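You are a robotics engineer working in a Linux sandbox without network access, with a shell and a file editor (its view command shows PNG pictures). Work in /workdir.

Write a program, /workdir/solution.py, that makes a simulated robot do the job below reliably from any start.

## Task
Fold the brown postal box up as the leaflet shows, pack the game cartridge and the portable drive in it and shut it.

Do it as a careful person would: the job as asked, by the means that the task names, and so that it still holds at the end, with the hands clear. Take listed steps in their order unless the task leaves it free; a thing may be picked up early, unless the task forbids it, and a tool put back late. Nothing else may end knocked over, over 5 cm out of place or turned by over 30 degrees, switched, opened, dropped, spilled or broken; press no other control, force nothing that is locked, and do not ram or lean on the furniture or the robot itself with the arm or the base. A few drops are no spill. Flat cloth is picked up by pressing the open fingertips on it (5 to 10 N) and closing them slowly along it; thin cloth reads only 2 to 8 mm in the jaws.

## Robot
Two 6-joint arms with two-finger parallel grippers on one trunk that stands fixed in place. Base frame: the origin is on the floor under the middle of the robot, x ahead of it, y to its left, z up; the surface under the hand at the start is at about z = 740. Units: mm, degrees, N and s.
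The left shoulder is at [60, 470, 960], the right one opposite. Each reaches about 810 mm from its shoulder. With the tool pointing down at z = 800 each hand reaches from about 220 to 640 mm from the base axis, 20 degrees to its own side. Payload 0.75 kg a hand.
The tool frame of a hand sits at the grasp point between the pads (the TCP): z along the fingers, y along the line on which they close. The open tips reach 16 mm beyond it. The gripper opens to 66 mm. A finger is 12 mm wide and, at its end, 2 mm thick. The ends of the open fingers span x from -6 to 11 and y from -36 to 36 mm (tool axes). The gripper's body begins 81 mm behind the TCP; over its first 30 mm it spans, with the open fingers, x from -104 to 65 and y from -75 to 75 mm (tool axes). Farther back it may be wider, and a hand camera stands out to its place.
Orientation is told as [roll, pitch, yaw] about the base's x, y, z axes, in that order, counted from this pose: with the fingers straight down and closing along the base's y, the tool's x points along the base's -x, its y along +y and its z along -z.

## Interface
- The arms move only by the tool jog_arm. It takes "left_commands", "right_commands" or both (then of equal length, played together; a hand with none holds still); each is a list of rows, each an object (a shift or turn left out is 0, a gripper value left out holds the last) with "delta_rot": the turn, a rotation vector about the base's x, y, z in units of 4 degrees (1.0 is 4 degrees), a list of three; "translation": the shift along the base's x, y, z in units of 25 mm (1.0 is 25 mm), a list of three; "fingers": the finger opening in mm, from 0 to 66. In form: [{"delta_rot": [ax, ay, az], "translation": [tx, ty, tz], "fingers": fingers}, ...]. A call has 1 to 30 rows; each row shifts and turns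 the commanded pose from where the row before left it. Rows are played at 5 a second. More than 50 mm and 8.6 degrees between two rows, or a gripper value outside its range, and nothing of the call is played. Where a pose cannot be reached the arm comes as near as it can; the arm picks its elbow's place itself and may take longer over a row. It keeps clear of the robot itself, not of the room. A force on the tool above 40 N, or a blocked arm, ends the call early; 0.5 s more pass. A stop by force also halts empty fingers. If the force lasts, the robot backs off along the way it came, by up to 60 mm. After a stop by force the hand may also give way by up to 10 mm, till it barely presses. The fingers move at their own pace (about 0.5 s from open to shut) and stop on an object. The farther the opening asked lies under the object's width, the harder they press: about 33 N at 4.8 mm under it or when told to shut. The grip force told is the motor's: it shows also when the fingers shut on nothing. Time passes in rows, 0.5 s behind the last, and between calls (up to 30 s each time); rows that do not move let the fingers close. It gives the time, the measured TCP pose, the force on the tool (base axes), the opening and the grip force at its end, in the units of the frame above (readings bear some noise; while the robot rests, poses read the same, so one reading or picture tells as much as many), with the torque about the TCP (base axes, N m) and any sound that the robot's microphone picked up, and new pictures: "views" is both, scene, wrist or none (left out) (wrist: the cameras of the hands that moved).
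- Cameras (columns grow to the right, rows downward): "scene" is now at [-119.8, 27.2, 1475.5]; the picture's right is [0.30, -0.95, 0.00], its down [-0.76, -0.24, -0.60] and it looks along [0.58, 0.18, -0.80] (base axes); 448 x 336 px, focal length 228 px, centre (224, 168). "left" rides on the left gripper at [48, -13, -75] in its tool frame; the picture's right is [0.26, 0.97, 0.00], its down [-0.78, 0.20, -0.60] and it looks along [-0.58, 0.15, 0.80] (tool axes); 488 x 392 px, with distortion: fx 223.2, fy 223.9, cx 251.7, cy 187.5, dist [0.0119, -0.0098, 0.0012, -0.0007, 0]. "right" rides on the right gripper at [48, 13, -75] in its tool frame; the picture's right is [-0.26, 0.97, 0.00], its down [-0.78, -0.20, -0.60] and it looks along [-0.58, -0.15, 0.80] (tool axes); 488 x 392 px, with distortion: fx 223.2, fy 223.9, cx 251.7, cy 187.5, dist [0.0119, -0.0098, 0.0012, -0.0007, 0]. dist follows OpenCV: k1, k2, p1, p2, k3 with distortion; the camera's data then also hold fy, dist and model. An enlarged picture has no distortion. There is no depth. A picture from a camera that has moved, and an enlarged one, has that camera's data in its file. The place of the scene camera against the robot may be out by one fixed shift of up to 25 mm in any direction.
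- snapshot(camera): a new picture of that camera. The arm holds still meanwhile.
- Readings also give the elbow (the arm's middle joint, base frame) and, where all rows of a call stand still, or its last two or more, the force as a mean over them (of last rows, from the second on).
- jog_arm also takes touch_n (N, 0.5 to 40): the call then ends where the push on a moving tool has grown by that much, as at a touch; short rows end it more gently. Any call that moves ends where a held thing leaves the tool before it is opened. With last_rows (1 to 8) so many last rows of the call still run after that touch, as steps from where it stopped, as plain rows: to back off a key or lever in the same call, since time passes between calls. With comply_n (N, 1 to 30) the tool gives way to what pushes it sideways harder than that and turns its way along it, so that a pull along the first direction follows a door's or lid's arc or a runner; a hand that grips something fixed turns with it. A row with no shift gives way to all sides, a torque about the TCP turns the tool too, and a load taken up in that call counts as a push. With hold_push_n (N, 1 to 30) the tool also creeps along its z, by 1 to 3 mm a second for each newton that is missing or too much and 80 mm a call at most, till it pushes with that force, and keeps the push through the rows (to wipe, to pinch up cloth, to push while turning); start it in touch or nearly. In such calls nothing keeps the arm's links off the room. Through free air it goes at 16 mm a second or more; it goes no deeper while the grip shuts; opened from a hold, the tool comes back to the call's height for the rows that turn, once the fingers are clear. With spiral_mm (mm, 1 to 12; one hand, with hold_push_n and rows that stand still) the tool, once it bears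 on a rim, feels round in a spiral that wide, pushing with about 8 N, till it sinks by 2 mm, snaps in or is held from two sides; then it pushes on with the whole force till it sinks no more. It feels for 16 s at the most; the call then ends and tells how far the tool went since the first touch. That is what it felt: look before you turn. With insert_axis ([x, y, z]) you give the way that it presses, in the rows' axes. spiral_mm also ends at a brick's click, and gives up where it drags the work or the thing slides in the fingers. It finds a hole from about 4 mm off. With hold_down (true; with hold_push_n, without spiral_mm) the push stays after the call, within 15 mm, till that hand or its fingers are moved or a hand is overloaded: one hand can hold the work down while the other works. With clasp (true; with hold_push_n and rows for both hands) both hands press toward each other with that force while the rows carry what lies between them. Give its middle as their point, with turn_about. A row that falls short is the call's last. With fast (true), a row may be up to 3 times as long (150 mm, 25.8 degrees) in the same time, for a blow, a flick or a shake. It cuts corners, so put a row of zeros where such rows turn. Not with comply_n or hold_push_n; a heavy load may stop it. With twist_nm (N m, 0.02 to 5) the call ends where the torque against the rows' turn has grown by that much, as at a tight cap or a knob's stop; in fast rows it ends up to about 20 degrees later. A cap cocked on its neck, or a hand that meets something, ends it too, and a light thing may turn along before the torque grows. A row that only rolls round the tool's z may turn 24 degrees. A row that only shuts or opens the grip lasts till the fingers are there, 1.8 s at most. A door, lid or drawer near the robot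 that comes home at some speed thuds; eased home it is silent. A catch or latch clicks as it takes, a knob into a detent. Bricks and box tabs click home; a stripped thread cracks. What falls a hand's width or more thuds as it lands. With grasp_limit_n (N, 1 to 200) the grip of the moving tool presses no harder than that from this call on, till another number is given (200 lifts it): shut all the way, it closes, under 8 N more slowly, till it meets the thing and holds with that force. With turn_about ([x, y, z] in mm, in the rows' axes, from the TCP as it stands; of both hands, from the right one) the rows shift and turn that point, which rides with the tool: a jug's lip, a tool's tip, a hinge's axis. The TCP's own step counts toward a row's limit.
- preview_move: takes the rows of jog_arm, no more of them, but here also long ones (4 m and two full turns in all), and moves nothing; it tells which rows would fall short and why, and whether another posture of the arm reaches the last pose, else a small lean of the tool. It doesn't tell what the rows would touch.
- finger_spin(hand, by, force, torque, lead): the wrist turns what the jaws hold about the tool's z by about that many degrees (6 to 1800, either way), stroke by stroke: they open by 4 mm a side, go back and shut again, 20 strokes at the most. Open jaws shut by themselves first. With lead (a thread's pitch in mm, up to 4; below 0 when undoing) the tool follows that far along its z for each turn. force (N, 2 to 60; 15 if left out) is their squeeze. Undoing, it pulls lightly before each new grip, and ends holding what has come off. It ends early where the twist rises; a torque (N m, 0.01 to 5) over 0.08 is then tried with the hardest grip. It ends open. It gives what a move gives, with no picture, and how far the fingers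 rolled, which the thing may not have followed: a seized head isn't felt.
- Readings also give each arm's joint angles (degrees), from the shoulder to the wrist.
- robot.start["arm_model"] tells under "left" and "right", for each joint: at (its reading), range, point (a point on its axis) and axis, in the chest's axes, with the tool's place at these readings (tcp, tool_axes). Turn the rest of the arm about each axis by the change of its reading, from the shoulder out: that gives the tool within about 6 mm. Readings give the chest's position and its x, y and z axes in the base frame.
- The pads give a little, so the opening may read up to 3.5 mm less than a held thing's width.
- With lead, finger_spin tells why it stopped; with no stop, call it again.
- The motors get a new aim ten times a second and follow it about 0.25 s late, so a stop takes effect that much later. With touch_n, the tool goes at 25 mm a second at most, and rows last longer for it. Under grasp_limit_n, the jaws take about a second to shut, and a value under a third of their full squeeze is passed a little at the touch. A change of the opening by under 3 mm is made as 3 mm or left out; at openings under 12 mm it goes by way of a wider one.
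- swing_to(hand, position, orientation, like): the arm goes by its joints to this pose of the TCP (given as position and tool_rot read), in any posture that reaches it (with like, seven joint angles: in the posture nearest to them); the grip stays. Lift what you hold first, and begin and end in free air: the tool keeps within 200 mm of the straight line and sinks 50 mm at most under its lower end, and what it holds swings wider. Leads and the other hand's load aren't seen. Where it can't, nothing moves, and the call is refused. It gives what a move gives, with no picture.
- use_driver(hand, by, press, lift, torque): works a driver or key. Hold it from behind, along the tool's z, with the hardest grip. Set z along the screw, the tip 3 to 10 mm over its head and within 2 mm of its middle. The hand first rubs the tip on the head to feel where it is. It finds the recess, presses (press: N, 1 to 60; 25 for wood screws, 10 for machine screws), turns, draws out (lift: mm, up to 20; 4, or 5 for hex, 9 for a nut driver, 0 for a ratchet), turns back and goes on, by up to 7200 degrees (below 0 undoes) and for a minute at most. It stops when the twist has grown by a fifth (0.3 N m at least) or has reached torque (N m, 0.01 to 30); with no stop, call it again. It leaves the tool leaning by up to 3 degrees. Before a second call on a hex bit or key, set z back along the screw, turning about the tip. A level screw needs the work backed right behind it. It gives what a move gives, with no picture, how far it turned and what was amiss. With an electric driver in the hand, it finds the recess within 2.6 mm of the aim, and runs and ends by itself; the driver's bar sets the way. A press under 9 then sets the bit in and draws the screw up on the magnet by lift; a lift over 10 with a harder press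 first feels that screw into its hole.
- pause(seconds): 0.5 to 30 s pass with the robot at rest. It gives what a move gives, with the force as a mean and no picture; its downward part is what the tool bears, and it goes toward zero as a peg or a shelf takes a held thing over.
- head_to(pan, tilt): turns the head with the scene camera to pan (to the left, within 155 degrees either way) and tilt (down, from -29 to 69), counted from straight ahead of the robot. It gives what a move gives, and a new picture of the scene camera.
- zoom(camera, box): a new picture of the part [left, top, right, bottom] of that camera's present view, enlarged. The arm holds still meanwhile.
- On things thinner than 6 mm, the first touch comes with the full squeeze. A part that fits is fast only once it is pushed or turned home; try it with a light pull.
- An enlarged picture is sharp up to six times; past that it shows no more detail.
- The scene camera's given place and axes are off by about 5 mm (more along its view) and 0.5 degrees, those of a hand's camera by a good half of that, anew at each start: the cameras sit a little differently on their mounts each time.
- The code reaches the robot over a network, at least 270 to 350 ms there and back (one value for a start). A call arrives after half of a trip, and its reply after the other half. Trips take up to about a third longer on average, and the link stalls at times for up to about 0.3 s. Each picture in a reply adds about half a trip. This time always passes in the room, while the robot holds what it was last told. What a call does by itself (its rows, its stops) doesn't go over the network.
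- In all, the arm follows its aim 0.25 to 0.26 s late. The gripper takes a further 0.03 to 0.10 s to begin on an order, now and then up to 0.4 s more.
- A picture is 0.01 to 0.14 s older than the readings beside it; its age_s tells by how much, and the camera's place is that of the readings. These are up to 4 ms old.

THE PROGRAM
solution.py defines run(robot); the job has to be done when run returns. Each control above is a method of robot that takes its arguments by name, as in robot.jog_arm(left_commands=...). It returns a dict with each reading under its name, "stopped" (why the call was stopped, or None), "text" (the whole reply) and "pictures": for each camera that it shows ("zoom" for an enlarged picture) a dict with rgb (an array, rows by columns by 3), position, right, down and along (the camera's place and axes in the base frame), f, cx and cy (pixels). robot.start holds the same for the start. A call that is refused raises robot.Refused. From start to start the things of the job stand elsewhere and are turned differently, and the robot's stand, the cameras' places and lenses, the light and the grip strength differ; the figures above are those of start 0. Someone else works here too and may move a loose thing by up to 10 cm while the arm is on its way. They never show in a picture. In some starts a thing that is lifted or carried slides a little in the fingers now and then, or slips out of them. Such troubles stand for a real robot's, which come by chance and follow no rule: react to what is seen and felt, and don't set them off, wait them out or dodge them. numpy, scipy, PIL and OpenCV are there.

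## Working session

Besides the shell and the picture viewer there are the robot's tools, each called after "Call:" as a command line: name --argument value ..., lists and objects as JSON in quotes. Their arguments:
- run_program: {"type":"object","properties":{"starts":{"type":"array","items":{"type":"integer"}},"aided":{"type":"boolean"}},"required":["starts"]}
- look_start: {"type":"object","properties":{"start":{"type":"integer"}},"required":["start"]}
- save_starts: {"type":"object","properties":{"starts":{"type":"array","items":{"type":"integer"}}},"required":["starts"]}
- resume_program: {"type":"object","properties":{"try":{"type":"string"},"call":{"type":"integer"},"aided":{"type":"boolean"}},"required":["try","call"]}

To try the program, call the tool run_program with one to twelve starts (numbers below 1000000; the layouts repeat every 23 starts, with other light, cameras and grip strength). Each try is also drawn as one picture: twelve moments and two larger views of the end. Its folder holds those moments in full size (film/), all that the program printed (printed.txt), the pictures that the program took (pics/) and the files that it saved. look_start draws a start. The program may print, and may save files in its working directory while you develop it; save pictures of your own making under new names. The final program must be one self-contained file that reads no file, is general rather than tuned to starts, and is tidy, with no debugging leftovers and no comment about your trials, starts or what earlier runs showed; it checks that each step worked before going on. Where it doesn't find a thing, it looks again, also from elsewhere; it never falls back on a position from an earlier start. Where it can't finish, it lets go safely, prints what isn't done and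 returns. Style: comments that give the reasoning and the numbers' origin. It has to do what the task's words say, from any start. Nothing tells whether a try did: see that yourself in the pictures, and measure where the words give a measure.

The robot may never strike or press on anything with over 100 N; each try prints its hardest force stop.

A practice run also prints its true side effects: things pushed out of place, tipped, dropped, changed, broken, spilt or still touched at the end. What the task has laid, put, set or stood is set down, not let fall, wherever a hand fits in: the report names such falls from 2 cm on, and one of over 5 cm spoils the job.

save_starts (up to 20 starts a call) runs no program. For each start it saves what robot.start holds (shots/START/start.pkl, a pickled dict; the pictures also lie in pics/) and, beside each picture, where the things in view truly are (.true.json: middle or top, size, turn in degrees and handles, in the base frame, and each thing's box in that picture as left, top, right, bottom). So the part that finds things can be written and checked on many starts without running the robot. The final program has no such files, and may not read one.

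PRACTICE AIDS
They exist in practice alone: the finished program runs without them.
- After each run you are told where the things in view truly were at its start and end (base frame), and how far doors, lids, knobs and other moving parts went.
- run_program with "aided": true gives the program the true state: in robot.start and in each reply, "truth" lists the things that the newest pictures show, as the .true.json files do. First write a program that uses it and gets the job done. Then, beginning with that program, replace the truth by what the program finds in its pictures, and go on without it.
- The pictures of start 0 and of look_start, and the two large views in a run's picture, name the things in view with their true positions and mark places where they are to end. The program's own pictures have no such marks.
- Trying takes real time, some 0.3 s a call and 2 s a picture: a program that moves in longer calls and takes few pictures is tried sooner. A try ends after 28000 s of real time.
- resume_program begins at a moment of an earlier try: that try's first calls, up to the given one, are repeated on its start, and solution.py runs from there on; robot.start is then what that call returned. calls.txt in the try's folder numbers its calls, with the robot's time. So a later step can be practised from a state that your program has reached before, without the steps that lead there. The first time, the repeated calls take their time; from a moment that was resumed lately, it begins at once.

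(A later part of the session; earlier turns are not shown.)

Call:
run_program --starts '[0,2,4,9,16,19]' --aided true

```text
start 0: the program ran to its end; ended at 253 s after 123 calls; force stops 0; side effects: none; picture: runs/050_start0/film.png
truly, at the start (base frame, mm): brown postal box middle [408.0, 292.0, 741.0], turned -29.0 degrees; game cartridge middle [351.0, 13.0, 748.0], turned 175.0 degrees; brown postal box inside top [409.0, 293.0, 743.0], turned -29.0 degrees; portable drive middle [458.0, 53.0, 748.0], turned 136.0 degrees; new stick module middle [439.0, -820.0, 775.0], turned -89.0 degrees; gamepad faceplate middle [445.0, -840.0, 776.0], turned -90.0 degrees; brown postal box back wall middle [451.0, 369.0, 741.0], turned to -0.0 degrees (shut 90.0, open 0.0); brown postal box left side middle [311.0, 345.0, 741.0], turned to -0.0 degrees (shut 90.0, open 0.0); modular gamepad shell middle [428.0, -840.0, 761.0], turned -90.0 degrees; brown postal box left back ear middle [353.0, 422.0, 741.0], turned to 0.0 degrees (shut 90.0, open 0.0); right stick module middle [439.0, -860.0, 775.0], turned -91.0 degrees; brown postal box front wall middle [366.0, 214.0, 741.0], turned to -0.0 degrees (shut 90.0, open 0.0); brown postal box lid middle [490.0, 442.0, 741.0], turned to -0.0 degrees (shut 90.0, open 0.0); brown postal box right side middle [505.0, 239.0, 741.0], turned to -0.0 degrees (shut 90.0, open 0.0); brown postal box right back ear middle [547.0, 316.0, 741.0], turned to 0.0 degrees (shut 90.0, open 0.0); brown postal box left lid wing middle [404.0, 492.0, 741.0], turned to 0.0 degrees (shut 90.0, open 0.0)
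truly, at the end (base frame, mm): brown postal box middle [383.0, 407.0, 741.0], turned -79.0 degrees; game cartridge middle [351.0, 13.0, 748.0], turned 175.0 degrees; brown postal box inside top [384.0, 408.0, 743.0], turned -79.0 degrees; portable drive middle [458.0, 53.0, 748.0], turned 136.0 degrees; brown postal box right side middle [400.0, 321.0, 766.0], turned to 87.3 degrees (shut 90.0, open 0.0); brown postal box right back ear middle [486.0, 333.0, 765.0], turned to -12.1 degrees (shut 90.0, open 0.0); brown postal box back wall middle [469.0, 425.0, 741.0], turned to 0.0 degrees (shut 90.0, open 0.0); brown postal box front wall middle [296.0, 390.0, 742.0], turned to 0.1 degrees (shut 90.0, open 0.0); brown postal box wall top middle [269.0, 385.0, 742.0], turned to -0.1 degrees (shut 90.0, open 0.0); brown postal box right lid wing middle [573.0, 343.0, 742.0], turned to 0.3 degrees (shut 90.0, open 0.0); brown postal box inner wall middle [243.0, 380.0, 742.0], turned to -0.0 degrees (shut 90.0, open 0.0); brown postal box left side middle [366.0, 494.0, 766.0], turned to 86.7 degrees (shut 90.0, open 0.0); brown postal box lid middle [551.0, 441.0, 742.0], turned to 0.0 degrees (shut 90.0, open 0.0); brown postal box left back ear middle [449.0, 518.0, 765.0], turned to -16.1 degrees (shut 90.0, open 0.0); brown postal box left front ear middle [277.0, 484.0, 765.0], turned to -15.9 degrees (shut 90.0, open 0.0); brown postal box left lid wing middle [534.0, 539.0, 742.0], turned to 0.0 degrees (shut 90.0, open 0.0)
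truly, parts that move: brown postal box back wall turns from 90 (shut) to 0 (open) degrees: -0 at the start, -2.2 to 0.2 on the way, 0 at the end; brown postal box left side turns from 90 (shut) to 0 (open) degrees: -0 at the start, -0 to 150.5 on the way, 86.7 at the end; brown postal box left back ear turns from 90 (shut) to 0 (open) degrees: 0 at the start, -36.7 to 0 on the way, -16.1 at the end; brown postal box front wall turns from 90 (shut) to 0 (open) degrees: -0 at the start, -0.2 to 1.5 on the way, 0.1 at the end; brown postal box lid turns from 90 (shut) to 0 (open) degrees: -0 at the start, -1.2 to 0.2 on the way, 0 at the end; brown postal box right side turns from 90 (shut) to 0 (open) degrees: -0 at the start, -0 to 146.7 on the way, 87.3 at the end; brown postal box right back ear turns from 90 (shut) to 0 (open) degrees: 0 at the start, -27.9 to 0.2 on the way, -12.1 at the end; brown postal box left lid wing turns from 90 (shut) to 0 (open) degrees: 0 at the start, 0 to 0 on the way, 0 at the end
[123] HALT not raised

start 2: the program ran to its end; ended at 230 s after 110 calls; force stops 0; side effects: none; picture: runs/050_start2/film.png
truly, at the start (base frame, mm): brown postal box middle [459.0, 327.0, 741.0], turned 29.0 degrees; game cartridge middle [341.0, 6.0, 748.0], turned -138.0 degrees; brown postal box inside top [458.0, 328.0, 743.0], turned 29.0 degrees; portable drive middle [514.0, 60.0, 748.0], turned -163.0 degrees; video plug middle [430.0, -102.0, 745.0], turned -90.0 degrees; video lead middle [310.0, -130.0, 743.0]; brown postal box back wall middle [416.0, 404.0, 741.0], turned to -0.0 degrees (shut 90.0, open 0.0); video plug middle [430.0, -158.0, 745.0], turned -90.0 degrees; brown postal box lid middle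 [376.0, 476.0, 741.0], turned to -0.0 degrees (shut 90.0, open 0.0); brown postal box right back ear middle [513.0, 457.0, 741.0], turned to 0.0 degrees (shut 90.0, open 0.0); brown postal box left back ear middle [320.0, 350.0, 741.0], turned to 0.0 degrees (shut 90.0, open 0.0); brown postal box right lid wing middle [461.0, 527.0, 741.0], turned to 0.0 degrees (shut 90.0, open 0.0); brown postal box left lid wing middle [287.0, 430.0, 741.0], turned to 0.0 degrees (shut 90.0, open 0.0); brown postal box right side middle [556.0, 381.0, 741.0], turned to -0.0 degrees (shut 90.0, open 0.0); brown postal box left side middle [362.0, 273.0, 741.0], turned to -0.0 degrees (shut 90.0, open 0.0); brown postal box left front ear middle [406.0, 194.0, 741.0], turned to -0.0 degrees (shut 90.0, open 0.0)
truly, at the end (base frame, mm): brown postal box middle [383.0, 412.0, 741.0], turned -80.0 degrees; game cartridge middle [341.0, 6.0, 748.0], turned -138.0 degrees; brown postal box inside top [385.0, 412.0, 743.0], turned -80.0 degrees; portable drive middle [514.0, 60.0, 748.0], turned -163.0 degrees; brown postal box right side middle [399.0, 324.0, 766.0], turned to 83.3 degrees (shut 90.0, open 0.0); brown postal box right back ear middle [485.0, 340.0, 765.0], turned to 0.3 degrees (shut 90.0, open 0.0); brown postal box right front ear middle [310.0, 308.0, 765.0], turned to 0.3 degrees (shut 90.0, open 0.0); brown postal box back wall middle [470.0, 427.0, 742.0], turned to 0.0 degrees (shut 90.0, open 0.0); brown postal box front wall middle [296.0, 396.0, 742.0], turned to 0.1 degrees (shut 90.0, open 0.0); brown postal box wall top middle [269.0, 392.0, 742.0], turned to -0.0 degrees (shut 90.0, open 0.0); brown postal box right lid wing middle [572.0, 344.0,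 742.0], turned to 0.2 degrees (shut 90.0, open 0.0); brown postal box inner wall middle [243.0, 387.0, 742.0], turned to -0.0 degrees (shut 90.0, open 0.0); brown postal box left side middle [367.0, 500.0, 765.0], turned to 82.5 degrees (shut 90.0, open 0.0); brown postal box lid middle [551.0, 442.0, 742.0], turned to -0.0 degrees (shut 90.0, open 0.0); brown postal box left back ear middle [453.0, 516.0, 765.0], turned to -1.6 degrees (shut 90.0, open 0.0); brown postal box left front ear middle [278.0, 485.0, 765.0], turned to -1.7 degrees (shut 90.0, open 0.0)
truly, parts that move: brown postal box back wall turns from 90 (shut) to 0 (open) degrees: -0 at the start, -0.5 to 0.1 on the way, 0 at the end; brown postal box lid turns from 90 (shut) to 0 (open) degrees: -0 at the start, -0.1 to -0 on the way, -0 at the end; brown postal box right back ear turns from 90 (shut) to 0 (open) degrees: 0 at the start, -13 to 0.3 on the way, 0.3 at the end; brown postal box left back ear turns from 90 (shut) to 0 (open) degrees: 0 at the start, -15.7 to 0 on the way, -1.6 at the end; brown postal box right lid wing turns from 90 (shut) to 0 (open) degrees: 0 at the start, 0 to 0.2 on the way, 0.2 at the end; brown postal box left lid wing turns from 90 (shut) to 0 (open) degrees: 0 at the start, 0 to 0 on the way, 0 at the end; brown postal box right side turns from 90 (shut) to 0 (open) degrees: -0 at the start, -0 to 140.8 on the way, 83.3 at the end; brown postal box left side turns from 90 (shut) to 0 (open) degrees: -0 at the start, -0 to 141.8 on the way, 82.5 at the end
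[110] HALT not raised

start 4: the program ran to its end; ended at 231 s after 117 calls; force stops 0; side effects: none; picture: runs/050_start4/film.png
truly, at the start (base frame, mm): brown postal box middle [434.0, 273.0, 741.0], turned -91.0 degrees; game cartridge middle [367.0, 1.0, 748.0], turned -152.0 degrees; brown postal box inside top [436.0, 273.0, 743.0], turned -91.0 degrees; portable drive middle [508.0, 20.0, 748.0], turned 12.0 degrees; left lock ring middle [439.0, -820.0, 774.0], turned -90.0 degrees; new stick module middle [440.0, -820.0, 775.0], turned -89.0 degrees; gamepad faceplate middle [445.0, -840.0, 776.0], turned -90.0 degrees; brown postal box front wall middle [346.0, 275.0, 741.0], turned to -0.0 degrees (shut 90.0, open 0.0); brown postal box wall top middle [318.0, 275.0, 741.0], turned to -0.0 degrees (shut 90.0, open 0.0); brown postal box inner wall middle [291.0, 275.0, 741.0], turned to 0.0 degrees (shut 90.0, open 0.0); modular gamepad shell middle [429.0, -840.0, 761.0], turned -90.0 degrees; brown postal box left front ear middle [345.0, 385.0, 741.0], turned to -0.0 degrees (shut 90.0, open 0.0); right lock ring middle [439.0, -860.0, 774.0], turned -90.0 degrees; right stick module middle [439.0, -860.0, 775.0], turned -91.0 degrees; brown postal box left side middle [435.0, 384.0, 741.0], turned to -0.0 degrees (shut 90.0, open 0.0); brown postal box right front ear middle [342.0, 164.0, 741.0], turned to -0.0 degrees (shut 90.0, open 0.0)
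truly, at the end (base frame, mm): brown postal box middle [382.0, 379.0, 742.0], turned -75.0 degrees; game cartridge middle [367.0, 1.0, 748.0], turned -152.0 degrees; brown postal box inside top [383.0, 380.0, 743.0], turned -75.0 degrees; portable drive middle [508.0, 20.0, 748.0], turned 12.0 degrees; brown postal box right side middle [411.0, 273.0, 746.0], turned to 11.2 degrees (shut 90.0, open 0.0); brown postal box right back ear middle [495.0, 296.0, 746.0], turned to 0.3 degrees (shut 90.0, open 0.0); brown postal box right front ear middle [324.0, 250.0, 746.0], turned to 0.4 degrees (shut 90.0, open 0.0); brown postal box back wall middle [467.0, 402.0, 742.0], turned to 0.0 degrees (shut 90.0, open 0.0); brown postal box front wall middle [297.0, 356.0, 742.0], turned to 0.1 degrees (shut 90.0, open 0.0); brown postal box wall top middle [270.0, 349.0, 742.0], turned to -0.0 degrees (shut 90.0, open 0.0); brown postal box right lid wing middle [576.0, 329.0, 742.0], turned to 0.2 degrees (shut 90.0, open 0.0); brown postal box inner wall middle [244.0, 342.0, 742.0], turned to 0.0 degrees (shut 90.0, open 0.0); brown postal box left side middle [359.0, 465.0, 766.0], turned to 84.0 degrees (shut 90.0, open 0.0); brown postal box lid middle [547.0, 424.0, 742.0], turned to -0.0 degrees (shut 90.0, open 0.0); brown postal box left back ear middle [442.0, 493.0, 765.0], turned to -10.0 degrees (shut 90.0, open 0.0); brown postal box left front ear middle [271.0, 447.0, 765.0], turned to -10.0 degrees (shut 90.0, open 0.0)
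truly, parts that move: brown postal box front wall turns from 90 (shut) to 0 (open) degrees: -0 at the start, -0 to 0.4 on the way, 0.1 at the end; brown postal box wall top turns from 90 (shut) to 0 (open) degrees: -0 at the start, -0 to -0 on the way, -0 at the end; brown postal box inner wall turns from 90 (shut) to 0 (open) degrees: 0 at the start, 0 to 0 on the way, 0 at the end; brown postal box left front ear turns from 90 (shut) to 0 (open) degrees: -0 at the start, -24 to -0 on the way, -10 at the end; brown postal box left side turns from 90 (shut) to 0 (open) degrees: -0 at the start, -0 to 144.8 on the way, 84 at the end; brown postal box right front ear turns from 90 (shut) to 0 (open) degrees: -0 at the start, -0 to 0.4 on the way, 0.4 at the end; brown postal box right side turns from 90 (shut) to 0 (open) degrees: -0 at the start, -0 to 19.6 on the way, 11.2 at the end; brown postal box back wall turns from 90 (shut) to 0 (open) degrees: -0 at the start, -0.5 to 0.1 on the way, 0 at the end
[117] HALT not raised

start 9: the program ran to its end; ended at 1038 s after 459 calls; force stops 0; side effects: none; picture: runs/050_start9/film.png
truly, at the start (base frame, mm): brown postal box middle [366.0, 327.0, 741.0], turned -30.0 degrees; game cartridge middle [306.0, 44.0, 748.0], turned -159.0 degrees; brown postal box inside top [367.0, 328.0, 743.0], turned -30.0 degrees; portable drive middle [467.0, 59.0, 748.0], turned -46.0 degrees; brown postal box back wall middle [411.0, 403.0, 741.0], turned to -0.0 degrees (shut 90.0, open 0.0); brown postal box lid middle [453.0, 475.0, 741.0], turned to -0.0 degrees (shut 90.0, open 0.0); brown postal box left back ear middle [315.0, 458.0, 741.0], turned to 0.0 degrees (shut 90.0, open 0.0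); brown postal box left lid wing middle [368.0, 527.0, 741.0], turned to 0.0 degrees (shut 90.0, open 0.0); brown postal box left side middle [271.0, 383.0, 741.0], turned to -0.0 degrees (shut 90.0, open 0.0); brown postal box right back ear middle [506.0, 347.0, 741.0], turned to 0.0 degrees (shut 90.0, open 0.0); brown postal box right lid wing middle [540.0, 427.0, 741.0], turned to 0.0 degrees (shut 90.0, open 0.0); brown postal box lid flap middle [492.0, 542.0, 741.0], turned to 0.0 degrees (shut 90.0, open 0.0); brown postal box right side middle [462.0, 271.0, 741.0], turned to -0.0 degrees (shut 90.0, open 0.0); brown postal box front wall middle [322.0, 250.0, 741.0], turned to -0.0 degrees (shut 90.0, open 0.0); brown postal box left front ear middle [226.0, 305.0, 741.0], turned to -0.0 degrees (shut 90.0, open 0.0); brown postal box wall top middle [308.0, 227.0, 741.0], turned to -0.0 degrees (shut 90.0, open 0.0)
truly, at the end (base frame, mm): brown postal box middle [363.0, 265.0, 741.0], turned -41.0 degrees; game cartridge middle [330.0, 278.0, 751.0], turned -131.0 degrees; brown postal box inside top [364.0, 266.0, 743.0], turned -41.0 degrees; portable drive middle [377.0, 233.0, 751.0], turned 49.0 degrees; brown postal box right front ear middle [375.0, 177.0, 774.0], turned to 96.1 degrees (shut 90.0, open 0.0); brown postal box left front ear middle [274.0, 266.0, 774.0], turned to 95.8 degrees (shut 90.0, open 0.0); brown postal box wall top middle [294.0, 187.0, 762.0], turned to 155.1 degrees (shut 90.0, open 0.0); brown postal box inner wall middle [310.0, 206.0, 753.0], turned to 22.2 degrees (shut 90.0, open 0.0); brown postal box front wall middle [306.0, 200.0, 752.0], turned to 24.9 degrees (shut 90.0, open 0.0); brown postal box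 right side middle [434.0, 202.0, 764.0], turned to 70.4 degrees (shut 90.0, open 0.0); brown postal box left side middle [292.0, 327.0, 764.0], turned to 70.3 degrees (shut 90.0, open 0.0); brown postal box left back ear middle [355.0, 361.0, 773.0], turned to 75.7 degrees (shut 90.0, open 0.0); brown postal box right back ear middle [464.0, 272.0, 772.0], turned to 64.8 degrees (shut 90.0, open 0.0); brown postal box back wall middle [421.0, 331.0, 741.0], turned to -0.0 degrees (shut 90.0, open 0.0); brown postal box lid middle [476.0, 393.0, 742.0], turned to 0.3 degrees (shut 90.0, open 0.0); brown postal box lid flap middle [513.0, 435.0, 762.0], turned to 97.7 degrees (shut 90.0, open 0.0)
truly, parts that move: brown postal box back wall turns from 90 (shut) to 0 (open) degrees: -0 at the start, -1.2 to 8 on the way, -0 at the end; brown postal box lid turns from 90 (shut) to 0 (open) degrees: -0 at the start, -0.3 to 7.6 on the way, 0.3 at the end; brown postal box left back ear turns from 90 (shut) to 0 (open) degrees: 0 at the start, -21.1 to 133.7 on the way, 75.7 at the end; brown postal box left lid wing turns from 90 (shut) to 0 (open) degrees: 0 at the start, 0 to 147.5 on the way, 87.3 at the end; brown postal box left side turns from 90 (shut) to 0 (open) degrees: -0 at the start, -0 to 143.8 on the way, 70.3 at the end; brown postal box right back ear turns from 90 (shut) to 0 (open) degrees: 0 at the start, -19.6 to 122.9 on the way, 64.8 at the end; brown postal box right lid wing turns from 90 (shut) to 0 (open) degrees: 0 at the start, 0 to 143.5 on the way, 84.9 at the end; brown postal box lid flap turns from 90 (shut) to 0 (open) degrees: 0 at the start, 0 to 162.7 on the way, 97.7 at the end

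start 16: the program ran to its end; ended at 878 s after 421 calls; force stops 0; side effects: none; picture: runs/050_start16/film.png
truly, at the start (base frame, mm): brown postal box middle [317.0, 251.0, 741.0], turned -84.0 degrees; game cartridge middle [335.0, 34.0, 748.0], turned -109.0 degrees; brown postal box inside top [319.0, 251.0, 743.0], turned -84.0 degrees; portable drive middle [608.0, 94.0, 748.0], turned 127.0 degrees; brown postal box left side middle [306.0, 361.0, 741.0], turned to 0.0 degrees (shut 90.0, open 0.0); brown postal box left back ear middle [394.0, 369.0, 741.0], turned to 0.0 degrees (shut 90.0, open 0.0); left lock ring middle [439.0, -820.0, 774.0], turned -90.0 degrees; new stick module middle [439.0, -820.0, 775.0], turned -89.0 degrees; brown postal box left front ear middle [217.0, 352.0, 741.0], turned to -0.0 degrees (shut 90.0, open 0.0); brown postal box left lid wing middle [481.0, 367.0, 741.0], turned to 0.0 degrees (shut 90.0, open 0.0); gamepad faceplate middle [445.0, -840.0, 776.0], turned -90.0 degrees; modular gamepad shell middle [428.0, -840.0, 761.0], turned -90.0 degrees; right lock ring middle [439.0, -860.0, 774.0], turned -90.0 degrees; right stick module middle [439.0, -860.0, 775.0], turned -91.0 degrees; brown postal box back wall middle [405.0, 259.0, 741.0], turned to -0.0 degrees (shut 90.0, open 0.0); brown postal box front wall middle [229.0, 242.0, 741.0], turned to -0.0 degrees (shut 90.0, open 0.0)
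truly, at the end (base frame, mm): brown postal box middle [399.0, 277.0, 741.0], turned -52.0 degrees; game cartridge middle [380.0, 308.0, 751.0], turned -141.0 degrees; brown postal box inside top [401.0, 278.0, 743.0], turned -52.0 degrees; portable drive middle [421.0, 259.0, 751.0], turned -140.0 degrees; brown postal box left lid wing middle [474.0, 463.0, 743.0], turned to 3.4 degrees (shut 90.0, open 0.0); brown postal box lid middle [534.0, 383.0, 742.0], turned to 0.0 degrees (shut 90.0, open 0.0); brown postal box left back ear middle [415.0, 369.0, 767.0], turned to 71.0 degrees (shut 90.0, open 0.0); brown postal box lid flap middle [595.0, 432.0, 742.0], turned to 0.4 degrees (shut 90.0, open 0.0); brown postal box back wall middle [469.0, 332.0, 741.0], turned to -0.0 degrees (shut 90.0, open 0.0); brown postal box left side middle [345.0, 346.0, 766.0], turned to 86.1 degrees (shut 90.0, open 0.0); brown postal box right back ear middle [501.0, 272.0, 768.0], turned to 54.5 degrees (shut 90.0, open 0.0); brown postal box right lid wing middle [598.0, 307.0, 742.0], turned to 0.9 degrees (shut 90.0, open 0.0); brown postal box left front ear middle [307.0, 281.0, 767.0], turned to 72.2 degrees (shut 90.0, open 0.0); brown postal box right side middle [455.0, 207.0, 766.0], turned to 83.7 degrees (shut 90.0, open 0.0); brown postal box front wall middle [331.0, 223.0, 749.0], turned to 18.6 degrees (shut 90.0, open 0.0); brown postal box right front ear middle [384.0, 187.0, 768.0], turned to 74.9 degrees (shut 90.0, open 0.0)
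truly, parts that move: brown postal box left side turns from 90 (shut) to 0 (open) degrees: 0 at the start, 0 to 146 on the way, 86.1 at the end; brown postal box left back ear turns from 90 (shut) to 0 (open) degrees: 0 at the start, -27.3 to 129.2 on the way, 71 at the end; brown postal box left front ear turns from 90 (shut) to 0 (open) degrees: -0 at the start, -27.4 to 130.3 on the way, 72.2 at the end; brown postal box left lid wing turns from 90 (shut) to 0 (open) degrees: 0 at the start, 0 to 20.5 on the way, 3.4 at the end; brown postal box back wall turns from 90 (shut) to 0 (open) degrees: -0 at the start, -1.7 to 0.6 on the way, -0 at the end; brown postal box front wall turns from 90 (shut) to 0 (open) degrees: -0 at the start, -0.1 to 91 on the way, 18.6 at the end; brown postal box lid turns from 90 (shut) to 0 (open) degrees: -0 at the start, -1.3 to 0.3 on the way, 0 at the end; brown postal box right side turns from 90 (shut) to 0 (open) degrees: 0 at the start, 0 to 145.6 on the way, 83.7 at the end
[421] HALT not raised

start 19: the program ran to its end; ended at 214 s after 113 calls; force stops 0; side effects: none; picture: runs/050_start19/film.png
truly, at the start (base frame, mm): brown postal box middle [385.0, 303.0, 741.0], turned -111.0 degrees; game cartridge middle [275.0, 36.0, 748.0], turned -45.0 degrees; brown postal box inside top [386.0, 302.0, 743.0], turned -111.0 degrees; portable drive middle [410.0, 66.0, 748.0], turned -61.0 degrees; left lock ring middle [439.0, -820.0, 774.0], turned -90.0 degrees; new stick module middle [439.0, -820.0, 775.0], turned -89.0 degrees; gamepad faceplate middle [445.0, -840.0, 776.0], turned -90.0 degrees; modular gamepad shell middle [428.0, -840.0, 761.0], turned -90.0 degrees; right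 lock ring middle [439.0, -860.0, 774.0], turned -90.0 degrees; right stick module middle [439.0, -860.0, 775.0], turned -91.0 degrees; brown postal box left side middle [425.0, 406.0, 741.0], turned to 0.0 degrees (shut 90.0, open 0.0); network plug middle [434.0, -291.0, 746.0], turned -90.0 degrees; brown postal box left front ear middle [341.0, 439.0, 741.0], turned to -0.0 degrees (shut 90.0, open 0.0); brown postal box left back ear middle [507.0, 374.0, 741.0], turned to 0.0 degrees (shut 90.0, open 0.0); brown postal box front wall middle [303.0, 335.0, 741.0], turned to -0.0 degrees (shut 90.0, open 0.0); brown postal box back wall middle [467.0, 271.0, 741.0], turned to -0.0 degrees (shut 90.0, open 0.0)
truly, at the end (base frame, mm): brown postal box middle [386.0, 362.0, 741.0], turned -73.0 degrees; game cartridge middle [275.0, 36.0, 748.0], turned -45.0 degrees; brown postal box inside top [388.0, 363.0, 743.0], turned -73.0 degrees; portable drive middle [410.0, 66.0, 748.0], turned -61.0 degrees; brown postal box right side middle [420.0, 257.0, 742.0], turned to 0.1 degrees (shut 90.0, open 0.0); brown postal box right back ear middle [503.0, 283.0, 742.0], turned to 0.3 degrees (shut 90.0, open 0.0); brown postal box right front ear middle [334.0, 230.0, 742.0], turned to 0.5 degrees (shut 90.0, open 0.0); brown postal box back wall middle [471.0, 389.0, 741.0], turned to 0.0 degrees (shut 90.0, open 0.0); brown postal box front wall middle [302.0, 336.0, 742.0], turned to 0.1 degrees (shut 90.0, open 0.0); brown postal box wall top middle [276.0, 328.0, 742.0], turned to -0.0 degrees (shut 90.0, open 0.0); brown postal box right lid wing middle [582.0, 320.0, 742.0], turned to 0.1 degrees (shut 90.0, open 0.0); brown postal box inner wall middle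 [250.0, 320.0, 742.0], turned to -0.0 degrees (shut 90.0, open 0.0); brown postal box left side middle [360.0, 448.0, 765.0], turned to 82.6 degrees (shut 90.0, open 0.0); brown postal box lid middle [550.0, 414.0, 741.0], turned to -0.0 degrees (shut 90.0, open 0.0); brown postal box left back ear middle [442.0, 476.0, 765.0], turned to -5.0 degrees (shut 90.0, open 0.0); brown postal box left front ear middle [273.0, 423.0, 765.0], turned to -5.0 degrees (shut 90.0, open 0.0)
truly, parts that move: brown postal box left side turns from 90 (shut) to 0 (open) degrees: 0 at the start, 0 to 142.7 on the way, 82.6 at the end; brown postal box left front ear turns from 90 (shut) to 0 (open) degrees: -0 at the start, -18.4 to -0 on the way, -5 at the end; brown postal box left back ear turns from 90 (shut) to 0 (open) degrees: 0 at the start, -18.4 to 0.1 on the way, -5 at the end; brown postal box front wall turns from 90 (shut) to 0 (open) degrees: -0 at the start, -0 to 0.2 on the way, 0.1 at the end; brown postal box back wall turns from 90 (shut) to 0 (open) degrees: -0 at the start, -0.5 to 0.1 on the way, 0 at the end; brown postal box wall top turns from 90 (shut) to 0 (open) degrees: -0 at the start, -0 to -0 on the way, -0 at the end; brown postal box inner wall turns from 90 (shut) to 0 (open) degrees: -0 at the start, -0 to -0 on the way, -0 at the end; brown postal box right side turns from 90 (shut) to 0 (open) degrees: 0 at the start, 0 to 1.1 on the way, 0.1 at the end
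[113] HALT not raised
```

```bash
cd /workdir; for s in 19 4; do echo == $s; grep -E "close|lift|RES|flip|down|prised" runs/050_start$s/log.txt | grep -v -E "over|ear" | cut -c1-130 | sed 's/    / /' | head -52; done
```

```text
== 19
[9] side- flip 1 tilt 0 ease 23.38 last 45
[17] down A -15.4,3.2 B 50.2,0.6 ln -2.3 F -3,19 g 65.7 0.0 
[18] close A -14.7,3.2 B 48.3,0.7 ln -2.3 F 0,19 g 63.0 8.8 
[19] lift A -16.3,3.7 B 44.4,15.5 ln 11.0 F 5,13 g 61.9 5.4 
[20] lift A -15.6,4.3 B 18.3,20.3 ln 25.2 F 4,12 g 37.6 0.0 
[22] see prised 203 0.98 [386.2 300.2] -109.7 | T (386,299,741,-110,t0) side-=8.4 
[22] RES side- S 10 tilt 0 LOST 28 61.9/5.4 37.6/0.0 rest 8.4
[22] side- flip 1 tilt 0 ease 23.16 last 45
[27] down A -13.5,3.4 B 52.3,0.9 ln -2.2 F -1,20 g 65.9 1.2 
[28] close A -13.2,3.7 B 46.5,1.3 ln -2.3 F -2,19 g 59.8 9.0 
[29] lift A -15.1,3.7 B 42.2,15.0 ln 11.2 F 5,13 g 58.4 8.2 
[30] lift A -14.5,4.0 B 35.2,27.8 ln 25.5 F 9,22 g 55.2 7.8 
[31] lift A -16.2,4.9 B 22.1,39.1 ln 41.7 F 10,26 g 51.4 7.7 
[34] see prised 193 0.99 [388. 295.] -107.0 | T (388,294,741,-107,t0) side-=33.9 
[34] RES side- S 10 tilt 0 HELD 45 58.4/8.2 55.2/7.8 51.4/7.7 rest 33.9
[52] side+ flip -1 tilt 0 ease 11.36 last 45
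[60] down A -14.9,3.9 B 50.9,1.2 ln -2.4 F -0,20 g 65.9 0.5 
[61] down A -14.9,3.8 B 51.0,1.6 ln -2.0 F 4,12 g 65.9 0.8 
[62] close A -13.3,3.8 B 47.4,1.9 ln -1.8 F 4,12 g 60.7 7.2 
[63] lift A -12.7,4.0 B 27.1,11.2 ln 10.3 F 2,12 g 40.5 0.0 
[65] RES side+ S 10 tilt 0 LOST 12 40.5/0.0 rest 0.1
[65] side+ flip -1 tilt 0 ease 11.57 last 45
[70] down A -14.1,4.0 B 51.7,1.4 ln -2.3 F 2,18 g 65.9 1.3 
[71] close A -14.0,3.9 B 47.6,1.5 ln -2.2 F 4,14 g 61.7 5.9 
[72] lift A -10.9,4.3 B 22.7,10.5 ln 10.5 F 2,12 g 34.2 0.0 
[74] RES side+ S 10 tilt 0 LOST 12 34.2/0.0 rest 0.2
[74] side+ flip -1 tilt 0 ease 11.87 last 45
[79] down A -15.1,3.9 B 50.7,1.1 ln -2.4 F -1,19 g 65.9 0.5 
[80] down A -15.4,3.9 B 50.5,2.0 ln -1.7 F 6,12 g 65.9 0.0 
[81] close A -15.1,3.9 B 48.3,2.5 ln -1.3 F 4,12 g 63.4 6.9 
[82] lift A -14.6,4.1 B 22.2,10.8 ln 10.2 F -1,16 g 37.4 0.0 
[84] RES side+ S 10 tilt 0 LOST 12 37.4/0.0 rest 0.8
[84] side+ flip -1 tilt 0 ease 12.09 last 45
[89] down A -14.9,3.8 B 51.0,1.1 ln -2.4 F -3,18 g 65.9 0.1 
[90] down A -14.9,3.8 B 51.0,1.8 ln -1.7 F 4,11 g 65.9 0.1 
[91] close A -14.6,3.6 B 47.6,1.9 ln -1.5 F 5,10 g 62.2 4.6 
[92] lift A -13.0,3.9 B 27.8,11.6 ln 10.7 F 2,13 g 41.6 0.1 
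[94] RES side+ S 10 tilt 0 LOST 12 41.6/0.1 rest 0.1
[94] side+ flip -1 tilt 0 ease 12.40 last 45
[99] down A -15.5,3.5 B 50.4,0.8 ln -2.4 F 3,18 g 65.9 0.6 
[100] down A -15.6,3.4 B 50.2,1.3 ln -1.8 F 4,12 g 65.9 0.6 
[101] close A -15.2,3.4 B 47.9,1.4 ln -1.8 F 5,13 g 63.2 4.4 
[102] lift A -13.9,3.8 B 25.8,11.0 ln 10.4 F 2,14 g 40.3 0.0 
[104] RES side+ S 10 tilt 0 LOST 12 40.3/0.0 rest 0.3
[104] side+ flip -1 tilt 0 ease 12.58 last 45
[109] down A -14.3,3.5 B 51.5,1.2 ln -2.0 F 3,19 g 65.9 0.0 
[110] close A -14.0,3.5 B 47.4,1.5 ln -1.9 F -1,14 g 61.5 7.5 
[111] lift A -13.8,3.7 B 26.0,11.2 ln 10.7 F 3,14 g 40.5 0.0 
[113] RES side+ S 10 tilt 0 LOST 12 40.5/0.0 rest 0.1
== 4
[9] side- flip 1 tilt 0 ease 21.59 last 45
[17] down A -15.3,2.5 B 50.5,-0.1 ln -2.2 F -3,16 g 65.9 0.1 
[18] close A -14.2,2.3 B 48.7,-0.2 ln -2.3 F -1,14 g 63.0 6.0 
[19] lift A -15.5,2.5 B 45.3,14.0 ln 10.7 F 8,16 g 61.9 6.5 
[20] lift A -17.5,3.1 B 36.4,28.4 ln 25.2 F 11,21 g 59.6 9.6 
[21] lift A -18.3,3.3 B 24.2,39.5 ln 40.4 F 12,28 g 55.9 7.8 
[24] see prised 198 0.99 [435.3 272. ] -88.4 | T (435,271,741,-88,t0) side-=27.8 
[24] RES side- S 10 tilt 0 HELD 45 61.9/6.5 59.6/9.6 55.9/7.8 rest 27.8
[50] side+ flip -1 tilt 0 ease 9.91 last 45
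[58] down A -14.9,2.4 B 50.9,-0.4 ln -2.5 F -5,16 g 65.9 0.3 
[59] down A -14.7,2.7 B 51.3,0.7 ln -1.7 F 5,10 g 66.0 0.8 
[60] close A -14.6,2.6 B 48.1,1.1 ln -1.4 F 6,10 g 62.7 8.3 
[61] lift A -12.8,2.8 B 29.5,10.7 ln 10.5 F 2,12 g 43.1 0.0 
[64] RES side+ S 10 tilt 0 HELD 12 43.1/0.0 rest 0.3
[64] side+ flip -1 tilt 0 ease 10.31 last 45
[69] down A -15.0,2.9 B 51.0,0.1 ln -2.4 F -5,19 g 66.0 0.2 
[70] down A -15.3,2.6 B 50.7,0.3 ln -2.1 F 4,10 g 66.0 0.0 
[71] close A -14.7,2.5 B 48.3,0.6 ln -1.8 F 3,10 g 63.0 7.4 
[72] lift A -12.9,3.0 B 26.7,10.4 ln 10.6 F 2,12 g 40.3 0.5 
[74] RES side+ S 10 tilt 0 LOST 12 40.3/0.5 rest 0.3
[74] side+ flip -1 tilt 0 ease 10.41 last 45
[79] down A -14.8,2.9 B 51.0,0.2 ln -2.4 F -3,18 g 65.9 1.0 
[80] down A -14.7,3.2 B 51.2,1.1 ln -1.8 F 4,13 g 65.9 1.3 
[81] close A -14.5,3.1 B 48.0,1.3 ln -1.6 F -1,11 g 62.5 8.6 
[82] lift A -13.8,3.3 B 31.0,11.7 ln 10.7 F 3,14 g 45.6 0.1 
[85] RES side+ S 10 tilt 0 HELD 12 45.6/0.1 rest 0.3
[85] side+ flip -1 tilt 0 ease 10.64 last 45
[90] down A -15.8,3.2 B 50.1,0.1 ln -2.7 F 0,19 g 66.0 0.7 
[91] down A -15.7,3.3 B 50.3,1.5 ln -1.6 F 4,12 g 66.0 1.1 
[92] close A -15.7,3.3 B 47.9,1.7 ln -1.4 F 4,13 g 63.6 5.3 
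[93] lift A -15.6,3.4 B 27.5,11.4 ln 10.4 F 2,14 g 43.8 0.5 
[96] RES side+ S 10 tilt 0 HELD 12 43.8/0.5 rest 0.2
[96] side+ flip -1 tilt 0 ease 10.74 last 45
[101] down A -14.0,3.2 B 52.0,0.7 ln -2.1 F -4,20 g 66.0 0.1 
[102] close A -13.7,3.5 B 47.8,1.2 ln -2.1 F 2,16 g 61.6 8.6 
[103] lift A -15.1,3.6 B 44.1,15.3 ln 11.2 F 8,10 g 60.4 8.9 
[104] lift A -12.5,4.3 B 15.1,17.4 ln 25.3 F 5,4 g 30.6 0.0 
[106] RES side+ S 10 tilt 0 LOST 28 60.4/8.9 30.6/0.0 rest 2.7
[106] side+ flip -1 tilt 0 ease 11.38 last 45
[111] down A -14.2,3.4 B 51.7,0.6 ln -2.4 F 2,15 g 66.0 0.0 
[112] down A -14.4,3.5 B 51.6,1.5 ln -1.7 F 4,12 g 66.0 0.0 
[113] close A -13.6,3.3 B 48.4,1.4 ln -1.8 F 4,13 g 62.0 7.6 
[114] lift A -15.0,3.8 B 44.7,15.5 ln 11.1 F 8,11 g 60.9 7.4 
[115] lift A -13.6,4.0 B 21.9,21.1 ln 25.7 F 3,4 g 39.5 0.0 
[117] RES side+ S 10 tilt 0 LOST 28 60.9/7.4 39.5/0.0 rest 11.2
```

```bash
cd /workdir; for s in 9 16; do echo == $s; sed -n '/CHECKPOINT ears/,$p' runs/050_start$s/log.txt | grep -E "RES|HALT|CHECK|SOUND|rise|roll|squeeze|folded|press |drag down|item|grip|carr|lid|shut " | grep -v "press A" | grep -v "shut [0-9]" | sed 's/back ear[+-]=[0-9.-]* //g; s/front ear/fe/g; s/    / /' | cut -c1-170; done
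```

```text
== 9
[174] CHECKPOINT ears 174
[189] see prised 151 0.77 [412.4 305.3] -45.3 | T (414,307,742,-46,t0) inner=2.4 top=16.8 fe+=80.4 fe-=78.5 side+=84.9 side-=85.4 
[189] RES top S 10 tilt 0 HELD 45 60.7/6.9 59.2/8.2 56.4/5.1 rest 18.9
[197] see folded 184 0.66 [415.4 306. ] -46.0 | T (415,307,742,-46,t0) inner=4.8 top=27.4 fe+=80.4 fe-=78.5 side+=84.9 side-=85.4 
[205] see folded 192 0.56 [415.  305.8] -46.6 | T (416,307,742,-47,t0) inner=5.6 top=43.5 fe+=80.4 fe-=78.5 side+=84.9 side-=85.3 
[215] see folded 198 0.57 [418.8 309.4] -46.6 | T (418,309,742,-47,t0) inner=6.0 top=88.3 fe+=81.5 fe-=80.1 side+=84.7 side-=84.8 
[215] CHECKPOINT vee 215
[227] see prised 207 0.57 [423.5 311.1] -50.2 | T (423,310,742,-50,t0) inner=4.8 top=88.8 front=27.3 fe+=81.5 fe-=80.1 side+=84.1 side-=83.6 
[227] RES front S 10 tilt 0 HELD 45 59.2/7.4 57.1/8.3 54.2/8.6 rest 35.6
[235] see folded 137 0.82 [425.2 311.3] -51.1 | T (425,310,742,-51,t0) inner=4.8 top=73.3 front=52.4 fe+=83.3 fe-=83.1 side+=84.6 side-=84.4 
[235] CHECKPOINT front 235
[237] see roll 159 0.91 [426.3 311.9] -51.1 | T (425,310,742,-51,t0) inner=4.8 top=73.3 front=52.4 fe+=83.3 fe-=83.1 side+=84.6 side-=84.4 
[239] rise A -22.7,65.6 B 21.3,65.7 ln 0.1 F 4,2 g 44.0 0.0 (435,319,741,-51,t0) inner=5.1 top=90.3 front=53.4 fe+=83.4 side-=84.3 
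[240] rise A -45.2,51.5 B -1.3,51.5 ln 0.0 F 4,7 g 43.9 0.0 (438,320,741,-51,t0) inner=7.4 top=98.4 front=68.8 fe+=97.2 side-=89.3 
[241] roll A -42.0,48.6 B -6.5,48.2 ln -0.6 F -2,22 g 35.5 1.3 (436,317,741,-51,t0) inner=20.0 top=90.1 front=69.3 fe+=97.1 side-=89.9 
[241] RES jammed
[243] see rolled 166 0.82 [435.8 317.3] -51.3 | T (434,316,741,-51,t0) inner=6.9 top=89.2 front=52.4 fe+=83.9 side+=85.4 side-=85.1 
[243] RES front 52.40 89.20 6.90
[247] see press 220 0.79 [435.1 316.4] -51.4 | T (434,316,741,-51,t0) inner=6.9 top=89.2 front=52.4 fe+=83.9 side+=85.4 side-=85.1 
[250] press [-5.8 49.6] [-7.7  2.3  3. ] (449,327,741,-52,t0) inner=7.1 top=94.5 front=55.6 fe+=84.1 side-=84.7 
[251] press [-7.2 45.7] [-0.8 -2.2  8.8] (449,328,742,-52,t0) inner=7.5 top=103.4 front=54.9 fe+=87.8 side-=90.3 
[252] press [-7.2 45.1] [-3.3 -0.5 15.8] (449,328,742,-52,t0) inner=7.1 top=104.0 front=54.9 fe+=87.9 side-=90.5 
[255] RES front 52.40 89.20 6.90
[262] squeeze A -3.7,18.3 B -1.7,18.3 ln 0.0 F -1,3 g 2.0 17.0 (489,360,745,-52,t3) inner=3.0 top=72.1 front=18.5 fe+=80.9 fe-=79.5 side-=85.3 
[263] drag down A 0.5,5.6 B 2.5,5.6 ln 0.6 F -1,14 g 2.0 17.4 (482,362,759,-52,t16) inner=6.1 top=84.7 front=15.9 fe+=80.9 fe-=79.5 side-=85.3 
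[266] see rolled 176 0.74 [498.5 376.1] -48.9 | T (499,375,742,-49,t0) inner=5.5 top=82.2 front=25.7 fe+=80.7 fe-=79.4 side+=85.3 side-=85.2 
[266] RES front 25.70 82.20 5.50
[271] see press 410 0.63 [499.5 375.5] -48.9 | T (499,375,742,-49,t0) inner=5.5 top=82.2 front=25.7 fe-=79.4 fe+=80.7 side-=85.2 side+=85.3 
[274] press [ 4.  42.5] [-8.1  2.2  2.3] (463,341,742,-50,t0) fe-=80.2 inner=6.3 fe+=81.5 front=20.9 side-=84.1 top=88.8 
[275] press [ 9.2 33.9] [-1.5  1.   3.3] (463,341,742,-50,t0) fe-=80.1 inner=6.3 front=20.9 fe+=81.5 side-=84.1 top=88.8 
[276] press [17.7 24.1] [-0.4  0.   2.8] (463,341,742,-50,t0) fe-=80.1 front=20.9 inner=6.3 fe+=81.5 top=88.8 side-=84.1 
[279] RES front 20.90 88.80 6.30
[287] squeeze A -2.8,17.9 B -2.8,17.9 ln 0.1 F -4,-2 g 0.0 21.7 (462,341,742,-50,t0) inner=12.4 front=5.6 top=149.4 fe+=102.7 fe-=102.6 side-=83.4 
[288] drag down A 0.9,3.2 B 0.9,3.2 ln 0.8 F -4,12 g 0.0 21.8 (454,341,741,-51,t0) inner=24.2 front=12.6 top=154.6 fe+=118.6 fe-=118.5 side-=82.6 
[291] see rolled 234 0.59 [442.6 326.8] -50.0 | T (442,325,742,-50,t0) fe+=119.2 fe-=101.3 inner=23.3 front=14.1 top=154.8 side+=81.5 side-=75.3 
[291] RES front 14.10 154.80 23.30
[291] CHECKPOINT rolled 291
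[307] item game cartridge (306.0, 44.0, -159.0) (306.0, 44.0, -159.0)
[310] gripped 53.00 24.50 3.80
[312] carried 53.00
[322] item portable drive (467.0, 59.0, -46.0) (467.0, 59.0, -46.0)
[325] gripped 49.10 23.80 5.22
[327] carried 49.10
[332] CHECKPOINT packed 332
[345] see prised 335 0.65 [398.7 293.6] -45.9 | T (399,293,741,-46,t0) side-=75.3 fe-=96.2 side+=74.5 inner=23.2 front=17.0 
[345] RES wing- S 10 tilt 0 LOST 28 42.5/0.2 0.0/21.0 rest 1.7
[357] see prised 333 0.66 [402.  290.5] -44.7 | T (402,290,741,-45,t0) wing-=37.6 side-=74.5 fe-=93.5 side+=74.5 inner=23.2 front=17.1 
[357] RES wing- S 10 tilt 0 HELD 45 59.8/8.1 56.3/7.9 50.2/7.7 rest 37.6
[367] see folded 358 0.48 [405.  288.2] -44.9 | T (405,288,741,-45,t0) wing-=87.6 side-=74.2 fe-=92.4 side+=74.4 inner=23.2 fe+=93.4 
[381] see prised 77 1.00 [395.9 296.9] -45.9 | T (396,297,741,-46,t0) wing+=15.7 side+=74.4 wing-=87.5 fe+=93.4 inner=23.1 front=17.2 
[381] RES wing+ S 10 tilt 0 LOST 45 58.0/6.6 50.5/5.2 13.4/0.0 rest 15.7
[389] see folded 86 0.98 [387.1 302.5] -46.0 | T (387,304,741,-46,t0) wing+=35.1 side+=74.4 wing-=87.4 fe+=93.4 inner=23.1 front=17.3 
[399] see folded 33 1.00 [383.7 305.5] -46.0 | T (384,306,741,-46,t0) wing+=85.0 wing-=87.4 side+=74.3 fe+=93.3 inner=23.1 fe-=92.1 front=17.3 
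[413] see prised 76 0.97 [381.  292.7] -42.8 | T (381,291,741,-43,t0) flap=22.7 wing+=85.0 wing-=87.4 side+=74.3 fe+=93.3 fe-=92.1 
[413] RES flap S 10 tilt 0 LOST 45 59.3/7.8 52.5/5.5 29.8/0.0 rest 22.7
[423] see folded 22 0.91 [380.  286.1] -42.0 | T (380,286,741,-42,t0) flap=91.0 wing+=85.0 wing-=87.4 side+=74.3 fe+=93.3 fe-=92.0 
[433] see folded 23 0.96 [379.6 282.8] -41.2 | T (379,283,741,-41,t0) flap=97.6 wing+=85.0 wing-=87.4 side+=74.2 fe+=93.3 fe-=92.0 inner=23.0 
[433] CHECKPOINT flaps 433
[433] lid 15.00 -1 0
[439] lifted (316,212,769,-41,t25) flap=135.9 lid=7.6 wing+=84.9 wing-=87.4 back=8.0 side+=70.6 side-=70.4 fe+=96.1 inner=22.2 front=25.1 
[443] see lid 50 0.84 [366.8 269.1] -40.9 | T (366,268,741,-41,t0) wing+=84.9 flap=97.7 wing-=87.3 side+=70.4 side-=70.3 fe+=96.1 inner=22.2 front=24.9 
[443] CHECKPOINT lifted 443
[450] shut [ 2.1 -1.1 -4.2] [ 9.5 -1.6 -2.8] (363,265,741,-41,t0) lid=0.3 flap=97.7 back=-0.0 wing+=84.9 side-=70.3 inner=22.2 
[451] shut [ 0.8 -1.  -2.2] [0.6 0.2 2.8] (363,265,741,-41,t0) inner=22.2 side-=70.3 back=-0.0 lid=0.3 wing+=84.9 
[452] shut [ 0.7 -0.5 -2.2] [1.2 0.4 4.1] (363,265,741,-41,t0) inner=22.2 side-=70.3 back=-0.0 lid=0.3 wing+=84.9 
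[453] shut [ 1.4 -1.9 -1.7] [ 1.7 -0.3  3.8] (363,265,741,-41,t0) inner=22.2 side-=70.3 back=-0.0 lid=0.3 wing+=84.9 
[454] shut [ 1.2 -1.1 -1.9] [1.4 1.  3.5] (363,265,741,-41,t0) inner=22.2 side-=70.3 back=-0.0 lid=0.3 wing+=84.9 
[455] shut [ 1.4 -1.2 -2. ] [2.  0.5 4. ] (363,265,741,-41,t0) inner=22.2 side-=70.3 back=-0.0 lid=0.3 wing+=84.9 
[456] down [331.4 233.8 786.2] [1.4 0.1 3.5] (363,265,741,-41,t0) inner=22.2 side-=70.3 back=-0.0 lid=0.3 wing+=84.9 
[458] RES lid (363,265,741,-41,t0) fe+=96.1 fe-=95.8 top=155.1 inner=22.2 front=24.9 side+=70.4 side-=70.3 wing+=84.9 
== 16
[184] CHECKPOINT ears 184
[199] see prised 162 0.85 [416.  308.1] -45.1 | T (418,308,742,-45,t0) inner=14.4 top=7.3 fe+=70.7 fe-=72.7 side+=85.5 side-=86.9 
[199] RES top S 10 tilt 0 HELD 45 61.9/7.3 60.1/8.0 56.5/5.2 rest 19.7
[207] see folded 193 0.80 [418.  308.3] -46.7 | T (420,309,742,-47,t0) inner=26.8 top=8.3 fe+=70.7 fe-=72.6 side+=85.5 side-=86.8 
[215] see folded 202 0.80 [420.2 309.3] -47.5 | T (422,310,742,-48,t0) inner=39.0 top=9.0 fe+=70.7 fe-=72.6 side+=85.5 side-=86.8 
[225] see folded 170 0.32 [424.2 312. ] -49.1 | T (424,312,742,-49,t0) inner=81.5 fe+=75.7 fe-=76.7 side+=85.5 side-=86.8 
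[225] CHECKPOINT vee 225
[237] see prised 197 0.58 [431.1 316.6] -52.9 | T (430,316,742,-53,t0) inner=81.8 top=10.0 front=22.6 fe+=75.7 fe-=76.6 side+=81.5 side-=82.1 
[237] RES front S 10 tilt 0 HELD 45 59.4/8.0 57.1/7.9 55.9/4.7 rest 23.9
[242] RES halted stopped in row 10 (left hand): the held thing left the tool; the commanded pose is now the measured one
[257] see folded 123 0.89 [439.4 321.4] -54.8 | T (439,320,742,-55,t0) inner=79.3 top=10.1 front=51.7 fe+=78.3 fe-=78.3 side+=78.2 side-=78.2 
[257] CHECKPOINT front 257
[259] see roll 147 0.96 [439.9 321. ] -54.9 | T (439,320,742,-55,t0) inner=79.3 top=10.1 front=51.7 fe+=78.3 fe-=78.3 side+=78.2 side-=78.2 
[261] rise A -17.4,61.8 B 26.5,61.8 ln -0.1 F 4,3 g 43.9 0.1 (450,327,741,-54,t0) inner=91.7 top=10.6 side-=77.9 
[262] rise A -41.5,49.9 B 2.5,49.7 ln -0.2 F 4,7 g 44.1 0.4 (451,327,741,-54,t0) inner=97.8 top=11.6 front=75.4 side-=84.4 
[263] roll A -36.3,41.4 B -3.1,41.2 ln -0.4 F -1,16 g 33.2 3.1 (453,328,741,-54,t0) inner=110.7 top=13.2 front=76.7 side-=89.5 
[263] RES jammed
[265] see rolled 162 0.87 [449.7 327. ] -54.2 | T (449,326,741,-54,t0) inner=82.1 top=9.8 front=51.4 side-=86.2 side+=86.5 
[265] RES front 51.40 9.80 82.10
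[269] see press 251 0.77 [450.1 326.6] -54.3 | T (449,326,741,-54,t0) inner=82.1 top=9.8 front=51.4 side-=86.2 side+=86.5 
[272] press [ 0.  54.6] [-8.1  1.4  2.5] (464,337,741,-54,t0) inner=88.0 top=10.3 front=56.7 side-=85.5 
[273] press [-3.1 48.9] [-9.1  1.2 14. ] (463,339,741,-55,t0) inner=103.1 top=12.5 front=56.0 side-=85.9 
[274] press [-4.7 46.9] [-9.5  0.3 22.4] (463,339,742,-55,t1) inner=107.0 top=14.6 front=57.2 side-=90.2 
[277] RES front 51.40 10.10 82.10
[285] squeeze A -13.0,20.5 B 2.8,20.5 ln -0.0 F -4,-1 g 15.8 14.2 (491,377,741,-46,t0) top=12.0 inner=64.2 side-=84.1 
[286] RES halted stopped in row 5 (left hand): the held thing left the tool; the commanded pose is now the measured one
[289] RES front 17.50 10.10 77.60
[294] see press 392 0.50 [504.4 401.3] -43.4 | T (504,401,742,-43,t0) inner=77.6 fe-=76.3 front=17.5 fe+=75.3 side-=84.1 side+=83.7 
[297] press [ 3.9 52.2] [-7.8  1.8  2.7] (500,395,742,-43,t0) inner=68.2 front=16.5 fe-=76.3 fe+=75.3 side-=84.1 
[298] press [ 6.8 40.2] [-2.4  0.3  3.2] (500,395,742,-43,t0) front=16.5 inner=68.2 fe-=76.3 fe+=75.3 side-=84.1 
[299] press [11.7 27.4] [ 1.3 -0.1  2.9] (500,395,742,-43,t0) front=16.5 fe-=74.0 inner=68.2 fe+=75.3 side-=84.1 
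[302] RES front 16.50 6.50 68.20
[310] squeeze A -3.8,16.6 B -3.8,16.6 ln 0.1 F -5,-6 g 0.0 21.7 (500,395,742,-43,t0) front=16.5 inner=68.2 top=6.5 fe+=75.3 fe-=72.3 side-=84.1 
[311] drag down A 2.3,0.6 B 2.3,0.6 ln 1.2 F -1,11 g 0.0 21.7 (500,395,743,-43,t1) front=4.8 top=6.5 fe-=72.3 inner=68.2 fe+=75.3 side-=84.1 
[314] see rolled 217 0.80 [505. 393.] -41.1 | T (506,394,742,-41,t0) inner=68.3 fe-=72.3 front=15.3 fe+=75.1 top=6.7 side-=84.1 side+=83.7 
[314] RES front 15.30 6.70 68.30
[314] CHECKPOINT rolled 314
[330] item game cartridge (335.0, 34.0, -109.0) (335.0, 34.0, -109.0)
[333] gripped 53.10 27.30 3.87
[335] carried 53.10
[348] item portable drive (np.float64(509.3897822796105), np.float64(161.65956544318698), 127.0) (509.0, 161.0, 127.0)
[351] gripped 49.10 27.10 3.52
[353] carried 49.10
[358] CHECKPOINT packed 358
[371] see prised 292 0.51 [392.1 296.3] -47.8 | T (391,296,741,-48,t0) side-=86.6 fe-=72.2 side+=83.7 front=17.0 fe+=75.0 
[371] RES wing- S 10 tilt 0 HELD 12 37.6/0.0 rest 0.4
[381] see prised 292 0.52 [393.9 293.1] -48.3 | T (393,293,741,-48,t0) side-=86.5 fe-=72.2 side+=83.7 front=17.7 fe+=75.0 
[381] RES wing- S 10 tilt 0 LOST 28 40.5/0.0 0.0/0.0 rest 0.5
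[391] see prised 290 0.52 [395.  289.3] -49.1 | T (395,289,741,-49,t0) side-=86.3 fe-=72.2 side+=83.7 front=18.0 fe+=75.0 
[391] RES wing- S 10 tilt 0 HELD 12 38.4/0.1 rest 0.5
[401] see prised 293 0.50 [396.4 285.1] -49.8 | T (396,285,741,-50,t0) side-=86.3 fe-=72.2 side+=83.7 front=18.3 fe+=74.9 
[401] RES wing- S 10 tilt 0 LOST 28 42.4/0.0 0.0/21.5 rest 0.8
[411] see prised 297 0.54 [397.  282.2] -51.2 | T (397,282,741,-51,t0) side-=86.2 fe-=72.2 side+=83.7 front=18.5 fe+=74.9 
[411] RES wing- S 10 tilt 0 HELD 12 38.6/0.2 rest 0.7
[421] see prised 291 0.51 [399.  277.4] -51.7 | T (399,277,741,-52,t0) wing-=3.4 side-=86.1 fe-=72.2 side+=83.7 front=18.6 fe+=74.9 
[421] RES wing- S 10 tilt 0 LOST 28 59.4/7.6 13.4/0.0 rest 3.4
[421] HALT not raised
```

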